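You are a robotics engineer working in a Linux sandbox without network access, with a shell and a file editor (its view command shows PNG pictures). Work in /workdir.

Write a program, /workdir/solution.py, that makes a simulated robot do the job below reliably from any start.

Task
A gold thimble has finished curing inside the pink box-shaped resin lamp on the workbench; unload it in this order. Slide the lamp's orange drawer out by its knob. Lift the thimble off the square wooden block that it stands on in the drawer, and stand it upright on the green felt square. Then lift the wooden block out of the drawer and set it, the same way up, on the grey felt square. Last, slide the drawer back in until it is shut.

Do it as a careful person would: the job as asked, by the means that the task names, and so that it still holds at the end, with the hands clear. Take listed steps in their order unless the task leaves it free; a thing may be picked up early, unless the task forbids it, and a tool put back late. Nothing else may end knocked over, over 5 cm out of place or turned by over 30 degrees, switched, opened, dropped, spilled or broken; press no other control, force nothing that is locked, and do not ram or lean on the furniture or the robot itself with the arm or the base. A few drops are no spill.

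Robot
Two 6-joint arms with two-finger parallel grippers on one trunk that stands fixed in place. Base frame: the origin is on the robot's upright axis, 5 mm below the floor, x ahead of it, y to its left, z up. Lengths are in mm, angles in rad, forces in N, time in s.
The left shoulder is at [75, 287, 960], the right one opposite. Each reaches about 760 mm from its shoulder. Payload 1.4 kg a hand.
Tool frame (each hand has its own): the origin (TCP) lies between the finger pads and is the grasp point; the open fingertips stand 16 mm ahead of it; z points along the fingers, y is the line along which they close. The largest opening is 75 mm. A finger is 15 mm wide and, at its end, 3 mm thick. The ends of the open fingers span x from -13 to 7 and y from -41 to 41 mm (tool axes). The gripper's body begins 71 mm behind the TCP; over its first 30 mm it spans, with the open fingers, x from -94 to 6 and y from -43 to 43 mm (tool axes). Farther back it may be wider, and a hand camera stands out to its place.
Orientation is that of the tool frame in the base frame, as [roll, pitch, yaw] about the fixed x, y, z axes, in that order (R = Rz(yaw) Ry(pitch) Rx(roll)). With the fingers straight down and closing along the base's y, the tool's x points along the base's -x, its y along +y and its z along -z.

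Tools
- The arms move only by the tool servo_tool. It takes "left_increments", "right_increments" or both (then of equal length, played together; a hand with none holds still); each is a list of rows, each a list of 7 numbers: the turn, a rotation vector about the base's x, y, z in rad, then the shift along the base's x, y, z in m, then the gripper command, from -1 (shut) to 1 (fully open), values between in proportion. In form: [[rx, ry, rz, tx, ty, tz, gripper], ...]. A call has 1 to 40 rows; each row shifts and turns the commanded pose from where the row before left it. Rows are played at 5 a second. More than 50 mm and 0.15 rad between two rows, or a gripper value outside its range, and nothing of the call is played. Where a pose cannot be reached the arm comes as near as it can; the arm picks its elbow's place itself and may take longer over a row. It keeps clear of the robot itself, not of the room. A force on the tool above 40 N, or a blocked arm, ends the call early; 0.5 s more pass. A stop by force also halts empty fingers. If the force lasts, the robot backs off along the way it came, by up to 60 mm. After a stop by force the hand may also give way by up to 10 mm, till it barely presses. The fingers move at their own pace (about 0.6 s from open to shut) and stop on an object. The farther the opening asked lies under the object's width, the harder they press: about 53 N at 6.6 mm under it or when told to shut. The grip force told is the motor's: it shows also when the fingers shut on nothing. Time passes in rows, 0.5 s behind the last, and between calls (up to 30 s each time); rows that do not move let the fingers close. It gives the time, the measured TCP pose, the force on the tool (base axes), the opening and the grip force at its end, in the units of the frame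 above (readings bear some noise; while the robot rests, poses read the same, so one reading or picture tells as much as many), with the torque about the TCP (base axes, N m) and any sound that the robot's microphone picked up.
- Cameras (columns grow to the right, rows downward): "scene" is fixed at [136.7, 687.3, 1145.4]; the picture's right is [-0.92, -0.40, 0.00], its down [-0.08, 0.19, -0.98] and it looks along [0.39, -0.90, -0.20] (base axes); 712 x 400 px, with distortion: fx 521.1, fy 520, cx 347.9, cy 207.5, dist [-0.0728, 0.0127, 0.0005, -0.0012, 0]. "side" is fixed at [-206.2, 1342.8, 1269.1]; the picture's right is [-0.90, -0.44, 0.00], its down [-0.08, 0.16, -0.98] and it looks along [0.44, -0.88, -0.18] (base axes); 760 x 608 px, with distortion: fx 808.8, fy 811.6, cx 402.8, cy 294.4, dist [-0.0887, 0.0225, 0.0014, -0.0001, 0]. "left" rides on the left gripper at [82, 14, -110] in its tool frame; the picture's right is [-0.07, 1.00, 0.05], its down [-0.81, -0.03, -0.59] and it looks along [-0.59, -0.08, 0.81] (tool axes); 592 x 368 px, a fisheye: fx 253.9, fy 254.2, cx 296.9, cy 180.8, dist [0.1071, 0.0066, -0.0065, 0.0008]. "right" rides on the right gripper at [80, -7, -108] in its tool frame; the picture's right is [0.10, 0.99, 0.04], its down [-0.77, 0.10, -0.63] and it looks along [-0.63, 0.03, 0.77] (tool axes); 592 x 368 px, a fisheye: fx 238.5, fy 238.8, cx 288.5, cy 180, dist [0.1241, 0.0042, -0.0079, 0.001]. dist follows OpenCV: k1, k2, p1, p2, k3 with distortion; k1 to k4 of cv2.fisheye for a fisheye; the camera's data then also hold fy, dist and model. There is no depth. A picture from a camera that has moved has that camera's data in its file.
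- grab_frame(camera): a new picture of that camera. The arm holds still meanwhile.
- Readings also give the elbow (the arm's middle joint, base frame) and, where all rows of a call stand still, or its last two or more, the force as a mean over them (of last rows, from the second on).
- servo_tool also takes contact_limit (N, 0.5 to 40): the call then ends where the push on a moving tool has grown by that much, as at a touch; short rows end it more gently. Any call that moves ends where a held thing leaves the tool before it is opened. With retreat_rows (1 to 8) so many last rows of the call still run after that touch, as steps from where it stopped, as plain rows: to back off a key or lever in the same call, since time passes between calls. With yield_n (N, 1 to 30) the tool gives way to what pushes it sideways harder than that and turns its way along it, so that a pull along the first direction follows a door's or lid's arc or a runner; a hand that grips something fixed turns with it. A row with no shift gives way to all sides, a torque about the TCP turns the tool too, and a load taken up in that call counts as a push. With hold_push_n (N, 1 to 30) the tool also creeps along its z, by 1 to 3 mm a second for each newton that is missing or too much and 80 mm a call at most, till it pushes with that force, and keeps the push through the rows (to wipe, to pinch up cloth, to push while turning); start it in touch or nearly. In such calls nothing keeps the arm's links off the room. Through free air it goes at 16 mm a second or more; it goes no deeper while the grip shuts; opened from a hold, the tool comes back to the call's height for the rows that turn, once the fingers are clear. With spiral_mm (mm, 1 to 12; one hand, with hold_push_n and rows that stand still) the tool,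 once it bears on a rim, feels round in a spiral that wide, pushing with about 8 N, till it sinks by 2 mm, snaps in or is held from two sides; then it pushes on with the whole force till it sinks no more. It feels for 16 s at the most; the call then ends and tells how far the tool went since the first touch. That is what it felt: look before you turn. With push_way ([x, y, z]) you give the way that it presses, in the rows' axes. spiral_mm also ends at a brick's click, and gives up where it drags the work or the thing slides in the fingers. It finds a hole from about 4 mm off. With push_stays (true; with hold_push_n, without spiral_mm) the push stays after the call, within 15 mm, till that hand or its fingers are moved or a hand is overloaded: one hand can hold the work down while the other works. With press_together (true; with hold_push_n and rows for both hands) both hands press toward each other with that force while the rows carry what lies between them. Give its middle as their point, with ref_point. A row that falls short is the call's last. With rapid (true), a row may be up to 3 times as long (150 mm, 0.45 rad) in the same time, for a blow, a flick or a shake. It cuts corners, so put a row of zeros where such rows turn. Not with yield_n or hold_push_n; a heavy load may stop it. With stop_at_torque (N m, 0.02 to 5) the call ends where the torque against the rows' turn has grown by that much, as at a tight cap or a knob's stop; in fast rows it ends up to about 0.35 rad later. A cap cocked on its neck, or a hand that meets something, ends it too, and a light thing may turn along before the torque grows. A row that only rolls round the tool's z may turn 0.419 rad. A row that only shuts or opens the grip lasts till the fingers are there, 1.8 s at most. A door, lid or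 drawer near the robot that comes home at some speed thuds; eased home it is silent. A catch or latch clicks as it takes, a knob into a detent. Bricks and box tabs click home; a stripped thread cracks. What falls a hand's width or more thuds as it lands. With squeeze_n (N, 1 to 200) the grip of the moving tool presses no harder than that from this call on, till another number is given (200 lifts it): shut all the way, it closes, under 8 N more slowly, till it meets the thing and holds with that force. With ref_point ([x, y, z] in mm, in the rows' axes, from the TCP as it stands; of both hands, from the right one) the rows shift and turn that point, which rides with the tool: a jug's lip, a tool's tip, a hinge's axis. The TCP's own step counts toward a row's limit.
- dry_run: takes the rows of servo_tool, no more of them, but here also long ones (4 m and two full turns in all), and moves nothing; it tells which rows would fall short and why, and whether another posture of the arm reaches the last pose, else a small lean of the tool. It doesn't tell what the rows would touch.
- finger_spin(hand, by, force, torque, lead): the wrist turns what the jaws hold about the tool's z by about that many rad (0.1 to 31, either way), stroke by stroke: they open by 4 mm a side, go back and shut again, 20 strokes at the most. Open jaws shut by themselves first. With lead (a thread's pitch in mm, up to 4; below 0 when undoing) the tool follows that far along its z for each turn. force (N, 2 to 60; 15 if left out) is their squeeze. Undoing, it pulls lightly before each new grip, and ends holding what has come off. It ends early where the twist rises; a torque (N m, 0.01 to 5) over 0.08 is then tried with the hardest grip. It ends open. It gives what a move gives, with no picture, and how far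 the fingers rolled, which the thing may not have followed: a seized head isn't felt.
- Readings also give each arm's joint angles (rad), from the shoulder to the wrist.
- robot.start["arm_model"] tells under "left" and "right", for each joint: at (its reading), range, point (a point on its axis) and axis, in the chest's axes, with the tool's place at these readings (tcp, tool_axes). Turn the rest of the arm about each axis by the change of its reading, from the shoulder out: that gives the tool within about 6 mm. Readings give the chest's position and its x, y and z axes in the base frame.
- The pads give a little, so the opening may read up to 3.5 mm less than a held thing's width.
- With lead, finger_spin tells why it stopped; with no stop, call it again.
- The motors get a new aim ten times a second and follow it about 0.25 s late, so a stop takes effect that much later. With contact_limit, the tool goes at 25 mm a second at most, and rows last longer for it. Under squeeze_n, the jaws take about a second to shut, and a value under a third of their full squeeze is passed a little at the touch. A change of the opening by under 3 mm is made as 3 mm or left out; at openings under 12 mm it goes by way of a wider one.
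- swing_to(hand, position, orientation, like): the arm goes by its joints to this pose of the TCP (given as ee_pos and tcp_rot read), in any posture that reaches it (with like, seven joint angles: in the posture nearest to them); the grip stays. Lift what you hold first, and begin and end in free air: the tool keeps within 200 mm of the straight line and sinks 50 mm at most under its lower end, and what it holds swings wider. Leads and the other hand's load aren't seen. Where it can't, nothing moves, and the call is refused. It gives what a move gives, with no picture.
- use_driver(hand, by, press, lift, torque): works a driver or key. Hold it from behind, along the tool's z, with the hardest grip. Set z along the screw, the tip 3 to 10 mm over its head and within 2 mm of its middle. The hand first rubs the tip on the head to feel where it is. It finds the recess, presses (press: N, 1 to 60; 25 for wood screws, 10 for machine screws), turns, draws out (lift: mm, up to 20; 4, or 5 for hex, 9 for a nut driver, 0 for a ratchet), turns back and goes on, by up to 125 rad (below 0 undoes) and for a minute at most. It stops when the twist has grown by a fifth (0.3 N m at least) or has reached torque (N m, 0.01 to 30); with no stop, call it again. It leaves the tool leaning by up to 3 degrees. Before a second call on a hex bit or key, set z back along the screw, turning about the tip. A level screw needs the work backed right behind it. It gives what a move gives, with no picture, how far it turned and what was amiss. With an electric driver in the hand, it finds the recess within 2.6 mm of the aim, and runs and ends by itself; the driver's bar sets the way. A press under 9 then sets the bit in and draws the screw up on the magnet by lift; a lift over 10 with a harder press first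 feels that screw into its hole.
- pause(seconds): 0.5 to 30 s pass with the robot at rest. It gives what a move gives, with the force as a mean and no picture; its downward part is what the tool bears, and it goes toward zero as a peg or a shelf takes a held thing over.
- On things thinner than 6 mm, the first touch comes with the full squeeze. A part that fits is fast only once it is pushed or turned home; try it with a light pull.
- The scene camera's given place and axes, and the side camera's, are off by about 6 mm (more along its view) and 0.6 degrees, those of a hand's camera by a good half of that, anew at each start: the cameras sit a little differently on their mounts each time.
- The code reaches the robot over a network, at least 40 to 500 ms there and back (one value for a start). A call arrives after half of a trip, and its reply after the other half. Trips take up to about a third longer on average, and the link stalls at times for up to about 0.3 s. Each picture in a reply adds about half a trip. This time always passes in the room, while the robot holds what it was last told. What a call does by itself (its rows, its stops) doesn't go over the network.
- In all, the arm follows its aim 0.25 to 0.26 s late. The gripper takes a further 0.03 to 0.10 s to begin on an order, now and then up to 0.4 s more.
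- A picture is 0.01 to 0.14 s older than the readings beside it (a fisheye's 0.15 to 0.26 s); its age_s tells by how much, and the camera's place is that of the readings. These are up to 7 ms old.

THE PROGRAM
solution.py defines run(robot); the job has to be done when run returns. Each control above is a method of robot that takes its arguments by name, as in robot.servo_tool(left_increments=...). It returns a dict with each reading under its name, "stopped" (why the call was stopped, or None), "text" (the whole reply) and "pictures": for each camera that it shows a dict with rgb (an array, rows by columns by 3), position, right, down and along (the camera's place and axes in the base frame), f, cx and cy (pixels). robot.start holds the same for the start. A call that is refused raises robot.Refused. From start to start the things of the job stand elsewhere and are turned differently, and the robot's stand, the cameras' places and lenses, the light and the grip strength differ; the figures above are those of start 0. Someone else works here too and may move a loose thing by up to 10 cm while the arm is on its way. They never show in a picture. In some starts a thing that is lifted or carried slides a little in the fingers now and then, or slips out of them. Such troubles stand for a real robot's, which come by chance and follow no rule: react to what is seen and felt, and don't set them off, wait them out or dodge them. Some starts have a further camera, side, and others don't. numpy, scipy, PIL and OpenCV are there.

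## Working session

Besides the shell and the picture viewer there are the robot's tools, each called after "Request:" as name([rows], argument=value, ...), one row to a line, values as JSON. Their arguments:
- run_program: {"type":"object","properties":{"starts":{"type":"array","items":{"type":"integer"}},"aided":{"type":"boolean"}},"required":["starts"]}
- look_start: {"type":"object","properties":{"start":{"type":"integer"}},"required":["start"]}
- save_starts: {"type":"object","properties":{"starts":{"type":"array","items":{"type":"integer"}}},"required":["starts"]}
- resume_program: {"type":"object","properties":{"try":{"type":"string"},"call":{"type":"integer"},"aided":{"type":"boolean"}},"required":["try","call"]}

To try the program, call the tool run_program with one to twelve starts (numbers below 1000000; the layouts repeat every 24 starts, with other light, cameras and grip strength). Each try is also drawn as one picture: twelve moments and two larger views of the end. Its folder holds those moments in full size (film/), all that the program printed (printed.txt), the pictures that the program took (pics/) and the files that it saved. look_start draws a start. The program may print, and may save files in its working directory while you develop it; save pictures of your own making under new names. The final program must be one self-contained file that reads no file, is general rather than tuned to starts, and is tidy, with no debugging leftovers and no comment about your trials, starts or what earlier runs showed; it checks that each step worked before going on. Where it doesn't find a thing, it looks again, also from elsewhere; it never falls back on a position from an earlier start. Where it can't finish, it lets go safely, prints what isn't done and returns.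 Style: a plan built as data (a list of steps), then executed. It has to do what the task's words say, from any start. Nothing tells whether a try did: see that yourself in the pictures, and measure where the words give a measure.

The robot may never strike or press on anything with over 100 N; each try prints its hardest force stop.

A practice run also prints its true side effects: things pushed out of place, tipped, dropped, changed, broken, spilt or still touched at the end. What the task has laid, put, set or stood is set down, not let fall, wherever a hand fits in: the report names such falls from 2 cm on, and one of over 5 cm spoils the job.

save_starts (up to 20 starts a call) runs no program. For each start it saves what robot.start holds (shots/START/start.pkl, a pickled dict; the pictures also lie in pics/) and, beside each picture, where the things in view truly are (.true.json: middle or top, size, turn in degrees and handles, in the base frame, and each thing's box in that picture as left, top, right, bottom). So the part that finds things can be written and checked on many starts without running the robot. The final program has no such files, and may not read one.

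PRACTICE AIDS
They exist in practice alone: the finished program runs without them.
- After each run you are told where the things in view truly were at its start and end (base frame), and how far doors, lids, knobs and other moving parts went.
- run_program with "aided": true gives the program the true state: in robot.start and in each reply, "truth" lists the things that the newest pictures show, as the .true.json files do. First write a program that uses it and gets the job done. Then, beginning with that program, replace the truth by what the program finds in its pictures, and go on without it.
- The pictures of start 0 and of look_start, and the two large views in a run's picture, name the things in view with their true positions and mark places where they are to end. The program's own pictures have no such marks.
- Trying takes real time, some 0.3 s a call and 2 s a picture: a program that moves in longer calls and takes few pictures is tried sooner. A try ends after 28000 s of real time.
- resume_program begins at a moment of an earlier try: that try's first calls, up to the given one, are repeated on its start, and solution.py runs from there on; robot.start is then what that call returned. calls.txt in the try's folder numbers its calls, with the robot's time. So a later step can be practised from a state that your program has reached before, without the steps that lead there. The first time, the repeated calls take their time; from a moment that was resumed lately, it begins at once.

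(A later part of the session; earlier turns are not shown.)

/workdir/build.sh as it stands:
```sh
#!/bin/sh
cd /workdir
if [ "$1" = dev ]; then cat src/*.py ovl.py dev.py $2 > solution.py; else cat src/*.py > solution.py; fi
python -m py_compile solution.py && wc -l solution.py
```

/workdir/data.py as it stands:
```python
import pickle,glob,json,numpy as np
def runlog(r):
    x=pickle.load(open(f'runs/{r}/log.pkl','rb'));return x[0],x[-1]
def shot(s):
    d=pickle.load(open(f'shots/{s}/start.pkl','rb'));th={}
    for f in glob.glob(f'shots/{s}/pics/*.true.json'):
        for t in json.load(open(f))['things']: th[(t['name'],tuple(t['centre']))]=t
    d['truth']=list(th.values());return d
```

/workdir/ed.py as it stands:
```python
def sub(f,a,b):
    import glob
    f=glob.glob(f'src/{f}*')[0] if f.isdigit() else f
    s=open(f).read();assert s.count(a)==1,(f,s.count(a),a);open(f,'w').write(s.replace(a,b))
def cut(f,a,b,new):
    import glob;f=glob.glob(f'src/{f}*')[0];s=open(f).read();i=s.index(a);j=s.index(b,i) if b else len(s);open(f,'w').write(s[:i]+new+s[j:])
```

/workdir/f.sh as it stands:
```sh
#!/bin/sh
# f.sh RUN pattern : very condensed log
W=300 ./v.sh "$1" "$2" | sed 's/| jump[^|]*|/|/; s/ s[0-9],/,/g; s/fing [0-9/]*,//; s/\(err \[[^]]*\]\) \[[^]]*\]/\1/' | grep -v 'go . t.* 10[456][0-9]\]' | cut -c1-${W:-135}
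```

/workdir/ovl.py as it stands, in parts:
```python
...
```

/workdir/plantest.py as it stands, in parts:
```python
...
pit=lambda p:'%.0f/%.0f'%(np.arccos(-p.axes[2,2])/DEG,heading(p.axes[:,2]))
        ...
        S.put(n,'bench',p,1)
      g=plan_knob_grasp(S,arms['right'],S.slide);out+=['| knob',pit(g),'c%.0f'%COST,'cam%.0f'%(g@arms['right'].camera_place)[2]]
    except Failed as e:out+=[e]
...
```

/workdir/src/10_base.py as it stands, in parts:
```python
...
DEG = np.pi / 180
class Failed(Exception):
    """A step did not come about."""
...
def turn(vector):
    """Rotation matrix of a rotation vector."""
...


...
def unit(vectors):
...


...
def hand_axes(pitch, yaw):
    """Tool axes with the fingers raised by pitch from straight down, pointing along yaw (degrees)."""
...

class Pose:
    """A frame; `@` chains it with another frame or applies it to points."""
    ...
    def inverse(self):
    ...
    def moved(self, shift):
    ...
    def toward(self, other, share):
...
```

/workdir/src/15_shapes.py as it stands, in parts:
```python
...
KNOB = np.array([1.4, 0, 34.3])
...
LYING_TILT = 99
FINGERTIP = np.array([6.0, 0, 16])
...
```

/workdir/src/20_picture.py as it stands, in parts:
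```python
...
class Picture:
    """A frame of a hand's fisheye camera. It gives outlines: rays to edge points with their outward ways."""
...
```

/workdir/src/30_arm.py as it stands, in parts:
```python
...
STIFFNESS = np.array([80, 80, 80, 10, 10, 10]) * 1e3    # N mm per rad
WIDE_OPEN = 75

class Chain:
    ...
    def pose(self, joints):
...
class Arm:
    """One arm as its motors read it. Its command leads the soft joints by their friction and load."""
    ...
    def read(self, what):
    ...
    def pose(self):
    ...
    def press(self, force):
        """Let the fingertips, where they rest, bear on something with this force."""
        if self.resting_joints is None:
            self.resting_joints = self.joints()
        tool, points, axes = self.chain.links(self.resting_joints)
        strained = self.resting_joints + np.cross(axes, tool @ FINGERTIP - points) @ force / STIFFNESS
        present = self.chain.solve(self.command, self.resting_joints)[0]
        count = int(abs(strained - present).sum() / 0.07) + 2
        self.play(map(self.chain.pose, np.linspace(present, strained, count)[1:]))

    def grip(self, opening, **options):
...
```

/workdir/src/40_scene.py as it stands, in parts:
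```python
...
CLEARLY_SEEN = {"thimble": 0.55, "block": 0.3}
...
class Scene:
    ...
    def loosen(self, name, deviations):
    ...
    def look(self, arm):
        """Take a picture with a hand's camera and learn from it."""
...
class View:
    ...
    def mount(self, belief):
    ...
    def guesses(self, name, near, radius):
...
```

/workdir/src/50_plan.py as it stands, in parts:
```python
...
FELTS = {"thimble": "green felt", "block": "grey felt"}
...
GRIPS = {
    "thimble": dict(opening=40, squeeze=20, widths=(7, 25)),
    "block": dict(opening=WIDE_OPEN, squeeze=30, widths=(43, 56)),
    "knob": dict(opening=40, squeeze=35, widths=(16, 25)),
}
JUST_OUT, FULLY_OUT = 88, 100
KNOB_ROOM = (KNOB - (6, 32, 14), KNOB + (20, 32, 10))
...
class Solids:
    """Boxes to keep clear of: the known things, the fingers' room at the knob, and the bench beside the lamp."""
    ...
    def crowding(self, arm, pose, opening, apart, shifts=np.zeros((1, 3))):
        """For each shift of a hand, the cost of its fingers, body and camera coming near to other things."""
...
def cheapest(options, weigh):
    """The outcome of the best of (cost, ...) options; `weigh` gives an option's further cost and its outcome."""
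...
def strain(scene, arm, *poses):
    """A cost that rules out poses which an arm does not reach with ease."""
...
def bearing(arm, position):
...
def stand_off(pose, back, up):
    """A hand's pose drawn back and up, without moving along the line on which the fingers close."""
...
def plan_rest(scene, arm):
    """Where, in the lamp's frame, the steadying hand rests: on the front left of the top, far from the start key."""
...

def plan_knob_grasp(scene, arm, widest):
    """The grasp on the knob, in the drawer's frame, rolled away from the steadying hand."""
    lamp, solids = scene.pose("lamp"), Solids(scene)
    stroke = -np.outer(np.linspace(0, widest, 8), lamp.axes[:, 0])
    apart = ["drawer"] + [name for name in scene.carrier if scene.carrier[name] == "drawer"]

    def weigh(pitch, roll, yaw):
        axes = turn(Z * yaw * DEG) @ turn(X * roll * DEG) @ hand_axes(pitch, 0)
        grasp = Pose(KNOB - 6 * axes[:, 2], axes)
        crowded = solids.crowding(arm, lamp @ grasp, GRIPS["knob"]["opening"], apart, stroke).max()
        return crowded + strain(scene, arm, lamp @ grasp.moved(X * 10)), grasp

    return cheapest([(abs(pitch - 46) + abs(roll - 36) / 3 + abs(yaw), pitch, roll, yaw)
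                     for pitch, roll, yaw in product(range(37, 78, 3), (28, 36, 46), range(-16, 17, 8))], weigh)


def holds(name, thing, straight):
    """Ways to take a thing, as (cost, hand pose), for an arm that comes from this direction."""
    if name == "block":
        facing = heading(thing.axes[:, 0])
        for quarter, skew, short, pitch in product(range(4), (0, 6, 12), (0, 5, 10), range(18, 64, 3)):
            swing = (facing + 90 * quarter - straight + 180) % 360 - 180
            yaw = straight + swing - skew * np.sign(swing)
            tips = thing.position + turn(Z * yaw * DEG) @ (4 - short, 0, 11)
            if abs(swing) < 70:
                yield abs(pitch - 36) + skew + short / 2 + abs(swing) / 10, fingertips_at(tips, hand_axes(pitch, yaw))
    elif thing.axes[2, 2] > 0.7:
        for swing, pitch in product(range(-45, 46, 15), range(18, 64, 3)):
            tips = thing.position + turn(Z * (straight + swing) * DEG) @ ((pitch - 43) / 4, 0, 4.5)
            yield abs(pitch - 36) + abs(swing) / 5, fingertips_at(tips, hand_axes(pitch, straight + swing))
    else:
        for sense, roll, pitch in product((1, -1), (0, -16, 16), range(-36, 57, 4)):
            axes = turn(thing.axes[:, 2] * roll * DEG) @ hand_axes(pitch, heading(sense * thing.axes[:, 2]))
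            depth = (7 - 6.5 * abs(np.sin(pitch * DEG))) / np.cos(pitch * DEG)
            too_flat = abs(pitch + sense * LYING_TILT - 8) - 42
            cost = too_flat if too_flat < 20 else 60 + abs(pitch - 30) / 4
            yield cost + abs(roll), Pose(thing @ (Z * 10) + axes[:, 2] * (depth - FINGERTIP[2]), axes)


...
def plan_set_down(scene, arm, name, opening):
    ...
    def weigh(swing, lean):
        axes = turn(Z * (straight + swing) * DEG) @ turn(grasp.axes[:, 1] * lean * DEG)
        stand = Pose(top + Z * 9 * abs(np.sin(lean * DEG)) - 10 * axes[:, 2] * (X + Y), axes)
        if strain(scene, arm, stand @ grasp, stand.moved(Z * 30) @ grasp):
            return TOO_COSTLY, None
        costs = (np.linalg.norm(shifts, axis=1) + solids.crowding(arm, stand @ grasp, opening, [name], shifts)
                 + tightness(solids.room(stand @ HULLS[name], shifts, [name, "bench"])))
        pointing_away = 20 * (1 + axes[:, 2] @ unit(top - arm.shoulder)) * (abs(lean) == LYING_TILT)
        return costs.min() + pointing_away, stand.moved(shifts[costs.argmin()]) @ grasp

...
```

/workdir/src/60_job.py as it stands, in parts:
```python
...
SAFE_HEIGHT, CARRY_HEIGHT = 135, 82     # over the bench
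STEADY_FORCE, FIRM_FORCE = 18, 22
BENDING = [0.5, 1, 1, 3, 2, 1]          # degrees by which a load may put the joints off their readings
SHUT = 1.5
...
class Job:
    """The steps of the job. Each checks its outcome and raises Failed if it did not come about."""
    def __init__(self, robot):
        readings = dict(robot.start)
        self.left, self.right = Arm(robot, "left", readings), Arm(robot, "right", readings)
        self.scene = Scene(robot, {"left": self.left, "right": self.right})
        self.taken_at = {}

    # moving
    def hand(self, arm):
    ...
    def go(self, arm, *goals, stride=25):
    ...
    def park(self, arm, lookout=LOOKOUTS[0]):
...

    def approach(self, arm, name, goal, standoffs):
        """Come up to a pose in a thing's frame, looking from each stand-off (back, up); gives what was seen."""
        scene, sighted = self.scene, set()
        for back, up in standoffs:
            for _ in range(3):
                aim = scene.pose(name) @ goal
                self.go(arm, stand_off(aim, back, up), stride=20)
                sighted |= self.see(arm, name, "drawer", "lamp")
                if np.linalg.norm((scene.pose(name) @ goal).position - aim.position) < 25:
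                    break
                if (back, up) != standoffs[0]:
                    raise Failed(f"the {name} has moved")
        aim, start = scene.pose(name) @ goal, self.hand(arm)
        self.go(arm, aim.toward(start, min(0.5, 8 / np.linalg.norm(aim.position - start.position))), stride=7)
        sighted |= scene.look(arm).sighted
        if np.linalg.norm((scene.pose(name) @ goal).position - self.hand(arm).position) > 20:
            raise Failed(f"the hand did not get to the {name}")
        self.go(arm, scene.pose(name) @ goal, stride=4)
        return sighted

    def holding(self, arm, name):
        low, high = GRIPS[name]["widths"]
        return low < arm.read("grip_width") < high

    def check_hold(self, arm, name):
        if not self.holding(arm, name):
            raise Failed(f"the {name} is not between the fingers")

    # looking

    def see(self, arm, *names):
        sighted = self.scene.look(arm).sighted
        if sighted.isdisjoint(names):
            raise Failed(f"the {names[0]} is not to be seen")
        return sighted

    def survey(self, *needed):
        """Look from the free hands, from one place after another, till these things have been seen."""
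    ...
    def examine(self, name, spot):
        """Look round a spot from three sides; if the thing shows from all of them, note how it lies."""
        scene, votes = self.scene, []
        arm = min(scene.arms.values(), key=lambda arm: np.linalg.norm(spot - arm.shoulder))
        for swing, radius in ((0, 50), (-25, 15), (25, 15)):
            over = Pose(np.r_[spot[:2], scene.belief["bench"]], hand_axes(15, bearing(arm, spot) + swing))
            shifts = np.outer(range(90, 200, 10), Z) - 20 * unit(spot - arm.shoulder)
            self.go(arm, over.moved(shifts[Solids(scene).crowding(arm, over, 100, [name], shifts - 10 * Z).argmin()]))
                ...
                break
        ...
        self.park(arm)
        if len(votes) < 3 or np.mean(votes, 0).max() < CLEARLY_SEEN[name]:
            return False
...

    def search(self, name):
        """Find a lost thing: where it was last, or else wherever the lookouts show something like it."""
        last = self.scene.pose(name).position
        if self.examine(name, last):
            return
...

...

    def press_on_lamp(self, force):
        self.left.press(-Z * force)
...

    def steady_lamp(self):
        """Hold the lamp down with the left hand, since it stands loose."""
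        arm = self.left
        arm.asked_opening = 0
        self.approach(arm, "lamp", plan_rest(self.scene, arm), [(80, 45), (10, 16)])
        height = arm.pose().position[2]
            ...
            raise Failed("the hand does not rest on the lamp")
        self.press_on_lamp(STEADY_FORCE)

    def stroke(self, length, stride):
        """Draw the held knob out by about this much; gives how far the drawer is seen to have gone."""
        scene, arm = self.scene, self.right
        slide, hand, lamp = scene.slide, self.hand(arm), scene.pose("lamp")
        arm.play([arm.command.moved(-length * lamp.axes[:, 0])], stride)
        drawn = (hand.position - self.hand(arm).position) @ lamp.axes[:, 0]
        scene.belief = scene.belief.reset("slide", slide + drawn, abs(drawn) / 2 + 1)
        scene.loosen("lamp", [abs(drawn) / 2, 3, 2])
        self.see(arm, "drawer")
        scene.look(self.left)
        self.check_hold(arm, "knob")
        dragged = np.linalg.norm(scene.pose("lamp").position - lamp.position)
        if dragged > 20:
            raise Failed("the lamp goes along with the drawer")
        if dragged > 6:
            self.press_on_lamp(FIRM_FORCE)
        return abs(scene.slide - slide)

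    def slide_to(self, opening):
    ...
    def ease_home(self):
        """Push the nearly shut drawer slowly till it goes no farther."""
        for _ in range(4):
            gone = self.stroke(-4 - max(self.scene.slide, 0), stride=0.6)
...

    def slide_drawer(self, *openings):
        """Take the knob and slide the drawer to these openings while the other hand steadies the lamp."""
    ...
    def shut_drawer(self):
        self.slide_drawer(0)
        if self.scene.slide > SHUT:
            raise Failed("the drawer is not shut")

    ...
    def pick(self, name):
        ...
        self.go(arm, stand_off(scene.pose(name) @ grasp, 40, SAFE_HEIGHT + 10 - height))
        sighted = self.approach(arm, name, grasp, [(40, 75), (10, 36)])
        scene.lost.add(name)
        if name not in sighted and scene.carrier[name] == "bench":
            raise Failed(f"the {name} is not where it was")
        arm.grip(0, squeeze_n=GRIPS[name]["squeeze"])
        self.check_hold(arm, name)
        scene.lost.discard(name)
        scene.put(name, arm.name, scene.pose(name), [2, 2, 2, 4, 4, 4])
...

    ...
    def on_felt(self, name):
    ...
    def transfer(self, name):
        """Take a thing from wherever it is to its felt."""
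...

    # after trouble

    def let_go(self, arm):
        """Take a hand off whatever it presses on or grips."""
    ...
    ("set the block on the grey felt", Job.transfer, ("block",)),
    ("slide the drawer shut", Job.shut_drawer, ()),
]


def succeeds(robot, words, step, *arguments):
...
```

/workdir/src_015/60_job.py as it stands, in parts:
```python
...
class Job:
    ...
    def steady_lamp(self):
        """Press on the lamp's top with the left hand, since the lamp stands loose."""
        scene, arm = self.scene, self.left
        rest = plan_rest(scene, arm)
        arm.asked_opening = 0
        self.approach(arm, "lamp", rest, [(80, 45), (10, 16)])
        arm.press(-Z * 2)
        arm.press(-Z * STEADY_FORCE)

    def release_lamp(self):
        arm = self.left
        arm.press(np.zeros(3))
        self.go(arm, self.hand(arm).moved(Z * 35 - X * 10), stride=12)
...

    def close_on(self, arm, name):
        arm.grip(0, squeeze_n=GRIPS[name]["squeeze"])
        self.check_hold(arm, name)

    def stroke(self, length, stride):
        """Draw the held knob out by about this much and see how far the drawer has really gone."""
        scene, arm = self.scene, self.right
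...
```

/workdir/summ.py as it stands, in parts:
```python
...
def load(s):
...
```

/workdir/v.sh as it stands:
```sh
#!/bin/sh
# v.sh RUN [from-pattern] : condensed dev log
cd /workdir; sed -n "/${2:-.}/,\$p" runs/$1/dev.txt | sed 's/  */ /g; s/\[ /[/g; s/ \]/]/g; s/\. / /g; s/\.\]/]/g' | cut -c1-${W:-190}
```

```bash
cd /workdir && grep -H "Trouble\|Not done\|EXC\|!!\|guess" runs/019_*/dev.txt | cut -c15-170; grep -c Done runs/019_*/dev.txt | cut -c15- | tr '\n' ' '
```

```text
206/dev.txt:   !! stopped in row 3 (left hand): the arm was blocked; the commanded pose is now the measured one {}
206/dev.txt:Trouble with 'slide the drawer shut': stopped in row 3 (left hand): the arm was blocked; the commanded pose is now the measured one
206/dev.txt:   !! None {'heard': 'thud'}
210/dev.txt:   !! stopped in row 7 (left hand): the held thing left the tool; the commanded pose is now the measured one {}
210/dev.txt:Trouble with 'set the block on the grey felt': stopped in row 7 (left hand): the held thing left the tool; the commanded pose is now the measure
210/dev.txt:    guess block 0 0.45 up 0.45 [623.4  24.2  10.2]
210/dev.txt:    guess block 0 0.50 up 0.50 [622.9  23.   12.1]
210/dev.txt:    guess block 0 0.41 up 0.41 [630.8  24.1  10.3]
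200/dev.txt:5 201/dev.txt:5 202/dev.txt:5 203/dev.txt:5 204/dev.txt:5 205/dev.txt:5 206/dev.txt:5 207/dev.txt:5 208/dev.txt:5 209/dev.txt:5 210/dev.txt:5 211/dev.txt:5 
```

```bash
cd /workdir && cp -r src src_019; W=150 ./f.sh 019_start209 'Done: set the block' | grep -v "est " | sed 's/green [0-9/]*,//g; s/thimb [0-9/]*,*//; s/B0\.[0-9]*//' | tail -n +8;  W=150 ./f.sh 019_start206 'Done: set the block' | grep -v "est " | sed 's/green [0-9/]*,//g; s/thimb [0-9/]*,*//; s/B0\.[0-9]*//' | sed '/Trouble/q' | tail -n 22
```

```text
 go l t118 [658 -7 962] pitch 59 yaw -33 err [2 0.9 2.1] F [-10.9 5.3 -1.4] w 0.0
 press l [-0 -0 -2] moved [-2.9 -0.3 -1.7] [0.5 0.7 0] F [-10.1 5.4 -1]
 press l [-0 -0 -18] moved [-1.6 2.3 -11.2] [0.9 1.3 -0] F [1.5 -1 16.6]
 L40 l | drawe 24/35, lamp 33/77 s116  | slide 97.3 lamp [611 -48 -5]
 go r t124 [451 -70 950] pitch 51 yaw 28 err [-0.6 -1.3 0.1] F [-2.2 -1.8 0.7] w 40.0
 L41 r |  drawe 159/167,  lamp 19/22,  block 68/75 s3  | slide 97.3 lamp [611.5 -45.5 -5.3]
 go r t126 [489 -44 917] pitch 51 yaw 29 err [0.3 -2.1 -2.3] F [-5 -4.2 1.5] w 40.0
 L42 r |  drawe 129/163,  lamp 18/21,  block 70/79 s1  | slide 97.4 lamp [611.5 -45.8 -5.3]
 go r t128 [504 -35 902] pitch 51 yaw 28 err [-0 -2.5 -1.5] F [-2.4 -1.7 2.1] w 40.0
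 L43 r |  drawe 170/217,  lamp 15/20,  block 83/85 s2  | slide 97.8 lamp [611.1 -45.8 -5.3]
 go r t130 [509 -32 898] pitch 51 yaw 29 err [0.8 -0.7 -0.4] F [-2.8 -2.4 1.1] w 40.0
 grip r (0,) None 33.8 moved [1 1 1.2]
 L44 r | drawe 163/196,   block 86/91 s2  | slide 81.7 lamp [610.1 -46 -5.5]
 L45 l | drawe 29/78 s14, drawe 15/78, lamp 71/76 s38  | slide 78.7 lamp [608 -46.2 -5.3]
 L46 r | drawe 163/179,   s9  | slide 38.9 lamp [607.1 -46.8 -6]
 L47 l | drawe 89/110 s17, lamp 67/76 s7  | slide 43.3 lamp [608.2 -44.2 -5.8]
 L48 r | drawe 171/193,  lamp 12/13,  s2  | slide 17.7 lamp [612.7 -45.1 -5.9]
 L49 l | drawe 121/127, lamp 69/79 s2  | slide 17.2 lamp [611.2 -44.6 -5.3]
 L50 r | drawe 183/211, lamp 22/26 s0  | slide 6.1 lamp [611.7 -45.3 -6]
 L51 l | drawe 134/138, lamp 69/79 s1  | slide 6.1 lamp [611.2 -44.9 -5.8]
 L52 r | drawe 228/252, lamp 21/31 s1  | slide 1.7 lamp [613.9 -45.6 -5.1]
 L53 l | drawe 143/147, lamp 64/73 s1  | slide 2.1 lamp [613.9 -45.8 -4.9]
 L54 r | drawe 233/246, lamp 25/36 s3  | slide 0.2 lamp [618 -46.4 -3.6]
 L55 l | drawe 153/154, lamp 67/72 s1  | slide 0.6 lamp [618.2 -46.6 -3.4]
 L56 r | drawe 227/253, lamp 26/32 s3  | slide -0.3 lamp [621.1 -46.5 -2.9]
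 L57 l | drawe 156/158, lamp 65/76 s1  | slide 0.0 lamp [621.6 -46.9 -2.7]
 grip r (np.float64(40.1),) None 0.1 moved [3.4 4.3 5.1]
 go r t154 [613 -57 934] pitch 49 yaw 28 err [1.7 2.6 -0] F [6.5 3.1 -0.6] w 40.2
 press l [0 0 0] moved [4.2 -1.9 13] [-1.4 -2 -0.1] F [0.2 0.1 0.4]
 go l t161 [647 2 999] pitch 60 yaw -33 err [-0 -0.6 -6.8] F [6.5 -3.8 0.5] w 0.0
 L58 l | drawe 184/190, lamp 55/64 s0  | slide 0.2 lamp [620.2 -47.2 -2.1]
 L59 l |  drawe 61/65,  lamp 8/14, block 64/64 s3  | slide 0.0 lamp [624.1 -46.9 -1.3]
Done: slide the drawer shut
 go l t128 [634 69 1032] pitch 69 yaw -26 err [-1.2 -1.7 -1.1] F [-9 4.2 -1.2] w 0.0
 L37 l | drawe 62/87, lamp 33/35 s4  | slide 101.0 lamp [669.4 -7.9 2]
 go l t130 [700 34 1006] pitch 69 yaw -27 err [-0.5 -1 -3.8] F [-15 5.6 -3.9] w 0.0
 L38 l | lamp 56/62 s2  | slide 100.0 lamp [667.8 -7.7 2.1]
 go l t131 [704 31 996] pitch 68 yaw -27 err [1.3 0 2.6] F [-16.5 6.3 -3.1] w 0.0
 L39 l | lamp 61/66 s1  | slide 99.7 lamp [667.2 -7.6 2.3]
 go l t133 [707 30 989] pitch 68 yaw -26 err [-0.1 -0.5 -0.5] F [-3.4 1.3 1.6] w 0.0
 press l [-0 -0 -2] moved [0.6 -0.3 0.2] [-0.1 -0.3 -0] F [9.2 -3.3 4.5]
 press l [-0 -0 -18] moved [-7.7 0.4 -14.6] [1.1 3.2 -0.2] F [-5 2.4 16.5]
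 L40 l | lamp 61/66 s2  | slide 99.6 lamp [667 -7.7 2.4]
 go r t140 [507 -53 956] pitch 55 yaw 31 err [-2 -2.1 -1.6] F [-2.6 -1 1.8] w 39.1
 L41 r |  drawe 127/134,  lamp 15/16,  s5  | slide 100.0 lamp [667.1 -6.3 2.1]
 go r t142 [544 -26 925] pitch 55 yaw 31 err [-2.1 -1.1 -0.7] F [-7.3 -3.2 0.5] w 39.1
 L42 r |  drawe 114/140, green 53/53 s0  | slide 100.1 lamp [666.9 -6.6 2.2]
 go r t144 [559 -16 912] pitch 56 yaw 31 err [-1.6 -0.1 -0.1] F [-4.6 -3.1 0.8] w 39.1
 L43 r |  drawe 160/198 s0  | slide 100.1 lamp [666.9 -6.6 2.2]
 go r t146 [565 -12 909] pitch 56 yaw 31 err [-0.5 -0.5 -1] F [-5.4 -2.4 1.2] w 39.1
 grip r (0,) None 31.7 moved [1 0.7 0.3]
 L44 r | drawe 134/166 s0  | slide 80.5 lamp [666.6 -6.6 1.8]
 L45 l | drawe 79/105 s17, lamp 60/66 s2  | slide 73.7 lamp [659.5 -5.2 3.1]
 !! stopped in row 3 (left hand): the arm was blocked; the commanded pose is now the measured one {}
Trouble with 'slide the drawer shut': stopped in row 3 (left hand): the arm was blocked; the commanded pose is now the measured one
```

```bash
cd /workdir && cat > k3.py <<'E'
import pickle,glob
for f in sorted(glob.glob('src/[1-5]*.py')):exec(compile(open(f).read(),f,'exec'))
np.set_printoptions(linewidth=250,suppress=True,precision=1)
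for run,idx in(('016_start17',(52,)),('019_start209',(52,56)),('019_start205',(52,)),('019_start201',(52,))):
  C,L,S=pickle.load(open(f'runs/{run}/log.pkl','rb'))
  a=Arm(None,'right',dict(S));mount=Picture(S['pictures']['right'],a.pose()).mount
  for i in idx:
    cp,ca,T,_,_=S['cams'][i];hand=Pose(*T['drawer']).inverse()@Pose(cp,ca)@mount.inverse();T2=S['cams'][i+1][2];sl=np.linalg.norm(T2['drawer'][0]-T2['lamp'][0])*('205' not in run and '201' not in run)
    e=hand.inverse()@np.array([[25+sl,y,90] for y in np.arange(-91,91,.5)])
    print(run,i,L[i][0],'slide %.1f'%sl,*[e[abs(e[:,1]-y).argmin()] for y in(-43,-30,-11,11,30)])
for run in sorted(glob.glob('runs/019*'))+['runs/016_start17']:
  C,L,S=pickle.load(open(f'{run}/log.pkl','rb'));o=[];p=None;lead=np.zeros(6)
  for k,a,r in C:
    if k!='servo':continue
    if 'left_increments' in a and p is not None:
      d=np.sum(a['left_increments'],0)[:6]*[1,1,1,1e3,1e3,1e3];m=np.array(r['left_ee_pos'])-p
      if np.linalg.norm(d[3:]-m)>12:
        lead+=d-np.r_[0,0,0,m]
        if np.linalg.norm(lead[3:])>60:o.append('%.0f/%.2f%s'%(np.linalg.norm(lead[3:]),np.linalg.norm(lead[:3]),'B' if r['stopped'] else ''))
        if r['stopped'] or d[5]>50:lead*=0
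    p=np.array(r['left_ee_pos'])
  print(run[5:],*o)
E
python k3.py
```

```text
016_start17 52 right slide 5.3 [-64.3 -43.  -50. ] [-63.8 -30.  -40.6] [-63. -11. -27.] [-62.1  11.  -11.2] [-61.4  30.1   2.4]
019_start209 52 right slide 2.1 [-64.7 -43.  -50. ] [-61.7 -30.1 -44. ] [-57.3 -11.1 -35.1] [-52.3  11.1 -24.7] [-47.9  30.2 -15.7]
019_start209 56 right slide 0.0 [-64.2 -43.1 -49.8] [-61.  -30.2 -44.1] [-56.3 -11.  -35.7] [-50.9  11.  -26.1] [-46.2  30.2 -17.7]
019_start205 52 right slide 0.0 [-88.3 -42.1 -50.9] [-82.2 -29.9 -44.7] [-72.7 -11.1 -35.3] [-61.7  10.9 -24.3] [-52.1  30.1 -14.7]
019_start201 52 right slide 0.0 [-82.2 -42.8 -38.1] [-76.3 -30.  -34.6] [-67.7 -11.1 -29.3] [-57.6  11.  -23.2] [-49.  30. -18.]
019_start200 179/0.58 179/0.58
019_start201 200/0.62 204/0.64
019_start202 182/0.59 178/0.59
019_start203 199/0.63 201/0.63
019_start204 222/0.66 229/0.68
019_start205 137/0.46 155/0.83
019_start206 199/0.63 203/0.64 267/0.79B 171/0.66
019_start207 215/0.65 218/0.66
019_start208 175/0.57 178/0.57
019_start209 168/0.53 184/0.60
019_start210 182/0.59 171/0.74
019_start211 186/0.60 187/0.60
016_start17 182/0.58 183/0.59 282/0.89B 172/1.14
```

```bash
cd /workdir && python - <<'E'
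from ed import *
cut('50','def plan_knob_grasp','def holds','''def knob_holds():
    """Ways to take the knob, rolled away from the steadying hand, as (cost, hand pose in the drawer's frame)."""
    for pitch, roll, yaw in product(range(37, 78, 3), (28, 36, 46), range(-16, 25, 8)):
        axes = turn(Z * yaw * DEG) @ turn(X * roll * DEG) @ hand_axes(pitch, 0)
        yield abs(pitch - 46) + abs(roll - 36) / 3 + abs(yaw), Pose(KNOB - 6 * axes[:, 2], axes)


def plan_knob_grasp(scene, arm, opening, present):
    """The grasp with which to slide the drawer to an opening; the present one, if there is one and it will do."""
    lamp, solids = scene.pose("lamp"), Solids(scene)
    stroke = -np.outer(np.linspace(*sorted((scene.slide, opening)), 8), lamp.axes[:, 0])
    apart = ["drawer"] + [name for name in scene.carrier if scene.carrier[name] == "drawer"]

    def weigh(grasp):
        crowded = solids.crowding(arm, lamp @ grasp, GRIPS["knob"]["opening"], apart, stroke).max()
        return crowded + strain(scene, arm, (lamp @ grasp.moved(X * 10)).moved(stroke[0])), grasp

    return cheapest([*knob_holds(), *[(-15, present)] * bool(present)], weigh)


''')
sub('60','''STEADY_FORCE, FIRM_FORCE = 18, 22
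''','''STEADY_FORCE = 18                       # N
''')
cut('60','    def press_on_lamp','    def steady_lamp','')
sub('60','''        self.press_on_lamp(STEADY_FORCE)
''','''        arm.press(-Z * STEADY_FORCE)
        scene.loosen("left joints", BENDING)
        scene.look(arm)
        self.lamp_stood = scene.pose("lamp").position
''')
sub('60','''        arm = self.left
        arm.asked_opening = 0
        self.approach(arm, "lamp", plan_rest(self.scene, arm)''','''        scene, arm = self.scene, self.left
        arm.asked_opening = 0
        self.approach(arm, "lamp", plan_rest(scene, arm)''')
sub('60','''        dragged = np.linalg.norm(scene.pose("lamp").position - lamp.position)
        if dragged > 20:
            raise Failed("the lamp goes along with the drawer")
        if dragged > 6:
            self.press_on_lamp(FIRM_FORCE)
''','''        if np.linalg.norm(scene.pose("lamp").position - self.lamp_stood) > 20:
            raise Failed("the lamp goes along with the drawer")
''')
sub('60','''        self.taken_at = {}
''','''        self.lamp_stood, self.taken_at = None, {}
''')
sub('60','''        scene, arm = self.scene, self.right
        self.steady_lamp()
        grasp = plan_knob_grasp(scene, arm, max(scene.slide, *openings))
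        arm.asked_opening = GRIPS["knob"]["opening"]
        self.approach(arm, "drawer", grasp, [(60, 60), (22, 22)])
        arm.grip(0, squeeze_n=GRIPS["knob"]["squeeze"])
        self.check_hold(arm, "knob")
        for opening in openings:
            self.slide_to(opening or min(5, scene.slide))
            if not opening:
                self.ease_home()
''','''        scene, arm, grasp = self.scene, self.right, None
        self.steady_lamp()
        for opening in openings:
            grasp = self.take_knob(opening, grasp)
            if opening > 0:
                self.slide_to(opening)
            else:
                self.ease_home()
''')
sub('60','''    def stroke(self''','''    def take_knob(self, opening, present):
        """Get a grasp on the knob that suits the way to this opening."""
        arm, grasp = self.right, plan_knob_grasp(self.scene, self.right, opening, present)
        if grasp is not present:
            if present:
                self.let_go(arm)
            arm.asked_opening = GRIPS["knob"]["opening"]
            self.approach(arm, "drawer", grasp, [(60, 60), (22, 22)])
            self.close_on(arm, "knob")
        return grasp

    def stroke(self''')
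sub('60','''        """Push the nearly shut drawer slowly till it goes no farther."""
''','''        """Push the drawer in, slowly at the end, till it goes no farther."""
        self.slide_to(min(6, self.scene.slide))
''')
sub('60','''        self.slide_drawer(0)
''','''        self.slide_drawer(min(HALF_OUT, self.scene.slide), 0)
''')
sub('50','JUST_OUT, FULLY_OUT = 88, 100','HALF_OUT, JUST_OUT, FULLY_OUT = 50, 88, 100')
sub('60','''    # looking
''','''    def close_on(self, arm, name):
        arm.grip(0, squeeze_n=GRIPS[name]["squeeze"])
        self.check_hold(arm, name)

    # looking
''')
sub('60','''        sighted = self.approach(arm, name, grasp, [(40, 75), (10, 36)])
        scene.lost.add(name)
        if name not in sighted and scene.carrier[name] == "bench":
            raise Failed(f"the {name} is not where it was")
        arm.grip(0, squeeze_n=GRIPS[name]["squeeze"])
        self.check_hold(arm, name)
''','''        self.approach(arm, name, grasp, [(40, 75), (10, 36)])
        scene.lost.add(name)
        self.close_on(arm, name)
''')
cut('60','    def approach','    def holding','''    def approach(self, arm, name, goal, standoffs):
        """Come up to a pose in a thing's frame, looking again from each stand-off (back, up)."""
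        scene = self.scene
        for back, up in standoffs:
            for _ in range(3):
                aim = scene.pose(name) @ goal
                self.go(arm, stand_off(aim, back, up), stride=20)
                self.see(arm, name, "drawer", "lamp")
                if np.linalg.norm((scene.pose(name) @ goal).position - aim.position) < 25:
                    break
                if (back, up) != standoffs[0]:
                    raise Failed(f"the {name} has moved")
        aim, start = scene.pose(name) @ goal, self.hand(arm)
        self.go(arm, aim.toward(start, min(0.5, 8 / np.linalg.norm(aim.position - start.position))), stride=7)
        scene.look(arm)
        if np.linalg.norm((scene.pose(name) @ goal).position - self.hand(arm).position) > 20:
            raise Failed(f"the hand did not get to the {name}")
        self.go(arm, scene.pose(name) @ goal, stride=4)

''')
sub('30','''        strained = self.resting_joints + np.cross(axes, tool @ FINGERTIP - points) @ force / STIFFNESS
''','''        lead = np.cross(axes, tool @ FINGERTIP - points) @ force / STIFFNESS
        strained = self.resting_joints + lead / max(1, abs(lead).sum() / MOST_LEAD)
''')
sub('30','''WIDE_OPEN = 75''','''MOST_LEAD = 0.68                                        # rad, over all joints, by which a command may press
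WIDE_OPEN = 75''')
sub('50','thing @ (Z * 10) + axes','thing @ (Z * 12) + axes')
sub('50','''pointing_away = 20 * (1 + axes[:, 2] @ unit(top - arm.shoulder)) * (abs(lean) == LYING_TILT)
        return costs.min() + pointing_away,''','''still_to_do = (100 + 40 * axes[:, 2] @ unit(top - arm.shoulder)) * (abs(lean) == LYING_TILT)
        return costs.min() + still_to_do,''')
E
grep -n "def examine" -A22 src/60_job.py | head -5
```

```text
101:    def examine(self, name, spot):
102-        """Look round a spot from three sides; if the thing shows from all of them, note how it lies."""
103-        scene, votes = self.scene, []
104-        arm = min(scene.arms.values(), key=lambda arm: np.linalg.norm(spot - arm.shoulder))
105-        for swing, radius in ((0, 50), (-25, 15), (25, 15)):
```

```bash
cd /workdir && python - <<'E'
from ed import *
sub('60','''        self.approach(arm, name, grasp, [(40, 75), (10, 36)])
        scene.lost.add(name)
        self.close_on(arm, name)
        scene.lost.discard(name)
''','''        try:
            self.approach(arm, name, grasp, [(40, 75), (10, 36)])
            self.close_on(arm, name)
        except Failed:
            scene.lost.add(name)
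            raise
''')
sub('60','self.see(arm, name, "drawer", "lamp")','self.see(arm, name, "drawer", "lamp", FELTS.get(name))')
sub('60','''        sighted = self.scene.look(arm).sighted
        if sighted.isdisjoint(names):
            raise Failed(f"the {names[0]} is not to be seen")
        return sighted
''','''        if self.scene.look(arm).sighted.isdisjoint(names):
            raise Failed(f"the {names[0]} is not to be seen")
''')
cut('60','    def examine','        if len(votes) < 3','''    def nearer_arm(self, spot):
        return min(self.scene.arms.values(), key=lambda arm: np.linalg.norm(spot - arm.shoulder))

    def look_down(self, arm, spot, swing):
        """Look at a spot from as low over it as there is room for the hand."""
        scene = self.scene
        over = Pose(np.r_[spot[:2], scene.belief["bench"]], hand_axes(15, bearing(arm, spot) + swing))
        shifts = np.outer(range(90, 200, 10), Z) - 20 * unit(spot - arm.shoulder)
        self.go(arm, over.moved(shifts[Solids(scene).crowding(arm, over, 100, [], shifts - 10 * Z).argmin()]))
        return scene.look(arm)

    def examine(self, name, spot):
        """Look round a spot from three sides; if the thing shows from all of them, note how it lies."""
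        scene, arm, votes = self.scene, self.nearer_arm(spot), []
        for swing, radius in ((0, 50), (-25, 15), (25, 15)):
            scores, poses = zip(*self.look_down(arm, spot, swing).guesses(name, spot, radius))
            if max(scores) < 0.75 * CLEARLY_SEEN[name]:
                break
            votes.append(scores)
            spot = poses[np.argmax(scores)].position
        self.park(arm)
''')
sub('60','''    # after trouble
''','''    def confirm(self, name):
        """See that a thing still stands on its felt, and put it back if not."""
        scene = self.scene
        if scene.carrier[name] not in scene.arms:
            arm = self.nearer_arm(scene.pose(name).position)
            sighted = self.look_down(arm, scene.pose(name).position, 0).sighted
            self.park(arm)
            if name not in sighted or not self.on_felt(name):
                self.search(name)
        if not self.on_felt(name):
            self.transfer(name)

    # after trouble
''')
sub('60','''        last = self.scene.pose(name).position
''','''        self.scene.lost.add(name)
        last = self.scene.pose(name).position
''')
sub('60','''    ("slide the drawer shut", Job.shut_drawer, ()),
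''','''    ("slide the drawer shut", Job.shut_drawer, ()),
    ("see that the thimble still stands on its felt", Job.confirm, ("thimble",)),
    ("see that the block is still on its felt", Job.confirm, ("block",)),
''')
s=open('plantest.py').read()
s=s.replace("g=plan_knob_grasp(S,arms['right'],S.slide);out+=['| knob',pit(g),'c%.0f'%COST,'cam%.0f'%(g@arms['right'].camera_place)[2]]","""g=None
      for o in(50,0):g=plan_knob_grasp(S,arms['right'],o,g);out+=['| knob',pit(g),'c%.0f'%COST,'cam%.0f'%(g@arms['right'].camera_place)[2]];S.belief.mean[B.slots['slide']]=o""")
open('plantest.py','w').write(s)
E
python plantest.py | sed 's/|.*| knob\(.*\)| knob/\1 >/' | grep -v "c0 cam.*c-15"; cat > drop2.py <<'E'

# deliberate low drops at lift (dev only)
DROPS={'thimble':[45],'block':[30]}
_close=Job.close_on
def close_on(J,arm,name):
    _close(J,arm,name)
    if DROPS.get(name):
        h=J.hand(arm);J.go(arm,Pose(h.position+(0,4,DROPS[name].pop(0)),turn(Y*-.25)@h.axes),stride=10)
        arm.grip(arm.read('grip_width')+5);arm.grip(0)
        raise Failed('DROPPED ON PURPOSE')
Job.close_on=close_on
E
./build.sh dev drop2.py
```

```text
5 100 57/-28  56/30 c0 cam42  > 61/27 c11 cam39 0.7s
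9 100 66/-28  52/16 c11 cam50  > 52/16 c-15 cam50 0.8s
10 100 57/-28  56/30 c0 cam42  > 61/27 c11 cam38 0.6s
11 100 66/-28  56/30 c0 cam48  > 65/29 c9 cam35 3.2s
16 88 57/-28  52/16 c16 cam47  > 52/16 c-15 cam47 1.9s
17 100 57/-28  52/48 c29 cam46  > 52/35 c6 cam55 1.0s
21 88 69/-28  56/30 c0 cam43  > 56/30 c-12 cam43 1.9s
22 100 57/-28  56/30 c0 cam44  > 58/27 c3 cam39 1.9s
1369 solution.py
```

```bash
cd /workdir && python - <<'E'
from ed import *
sub('50','(lamp @ grasp.moved(X * 10)).moved(stroke[0])','lamp @ grasp.moved(X * 10)')
sub('50','np.linspace(*sorted((scene.slide, opening)), 8)','np.linspace(min(scene.slide, opening) - 6, max(scene.slide, opening), 8)')
E
python plantest.py | sed 's/|.*| knob\(.*\)| knob/\1 >/' | grep -v "c0 cam.*c-15"; ./build.sh dev drop2.py
```

```text
5 100 57/-28  61/27 c11 cam39  > 61/27 c-8 cam39 0.7s
9 100 66/-28  52/16 c13 cam50  > 52/16 c-3 cam50 0.9s
10 100 57/-28  61/27 c11 cam38  > 61/27 c-8 cam38 0.7s
11 100 66/-28  65/29 c9 cam35  > 65/29 c-15 cam35 3.5s
16 88 57/-28  52/16 c16 cam47  > 52/16 c-3 cam47 2.0s
17 100 57/-28  52/48 c29 cam46  > 50/27 c22 cam52 1.3s
19 88 60/-28  56/30 c0 cam43  > 56/30 c-5 cam43 4.0s
21 88 69/-28  56/30 c0 cam43  > 56/30 c-12 cam43 1.7s
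22 100 57/-28  58/27 c3 cam39  > 58/27 c-15 cam39 1.7s
1369 solution.py
```

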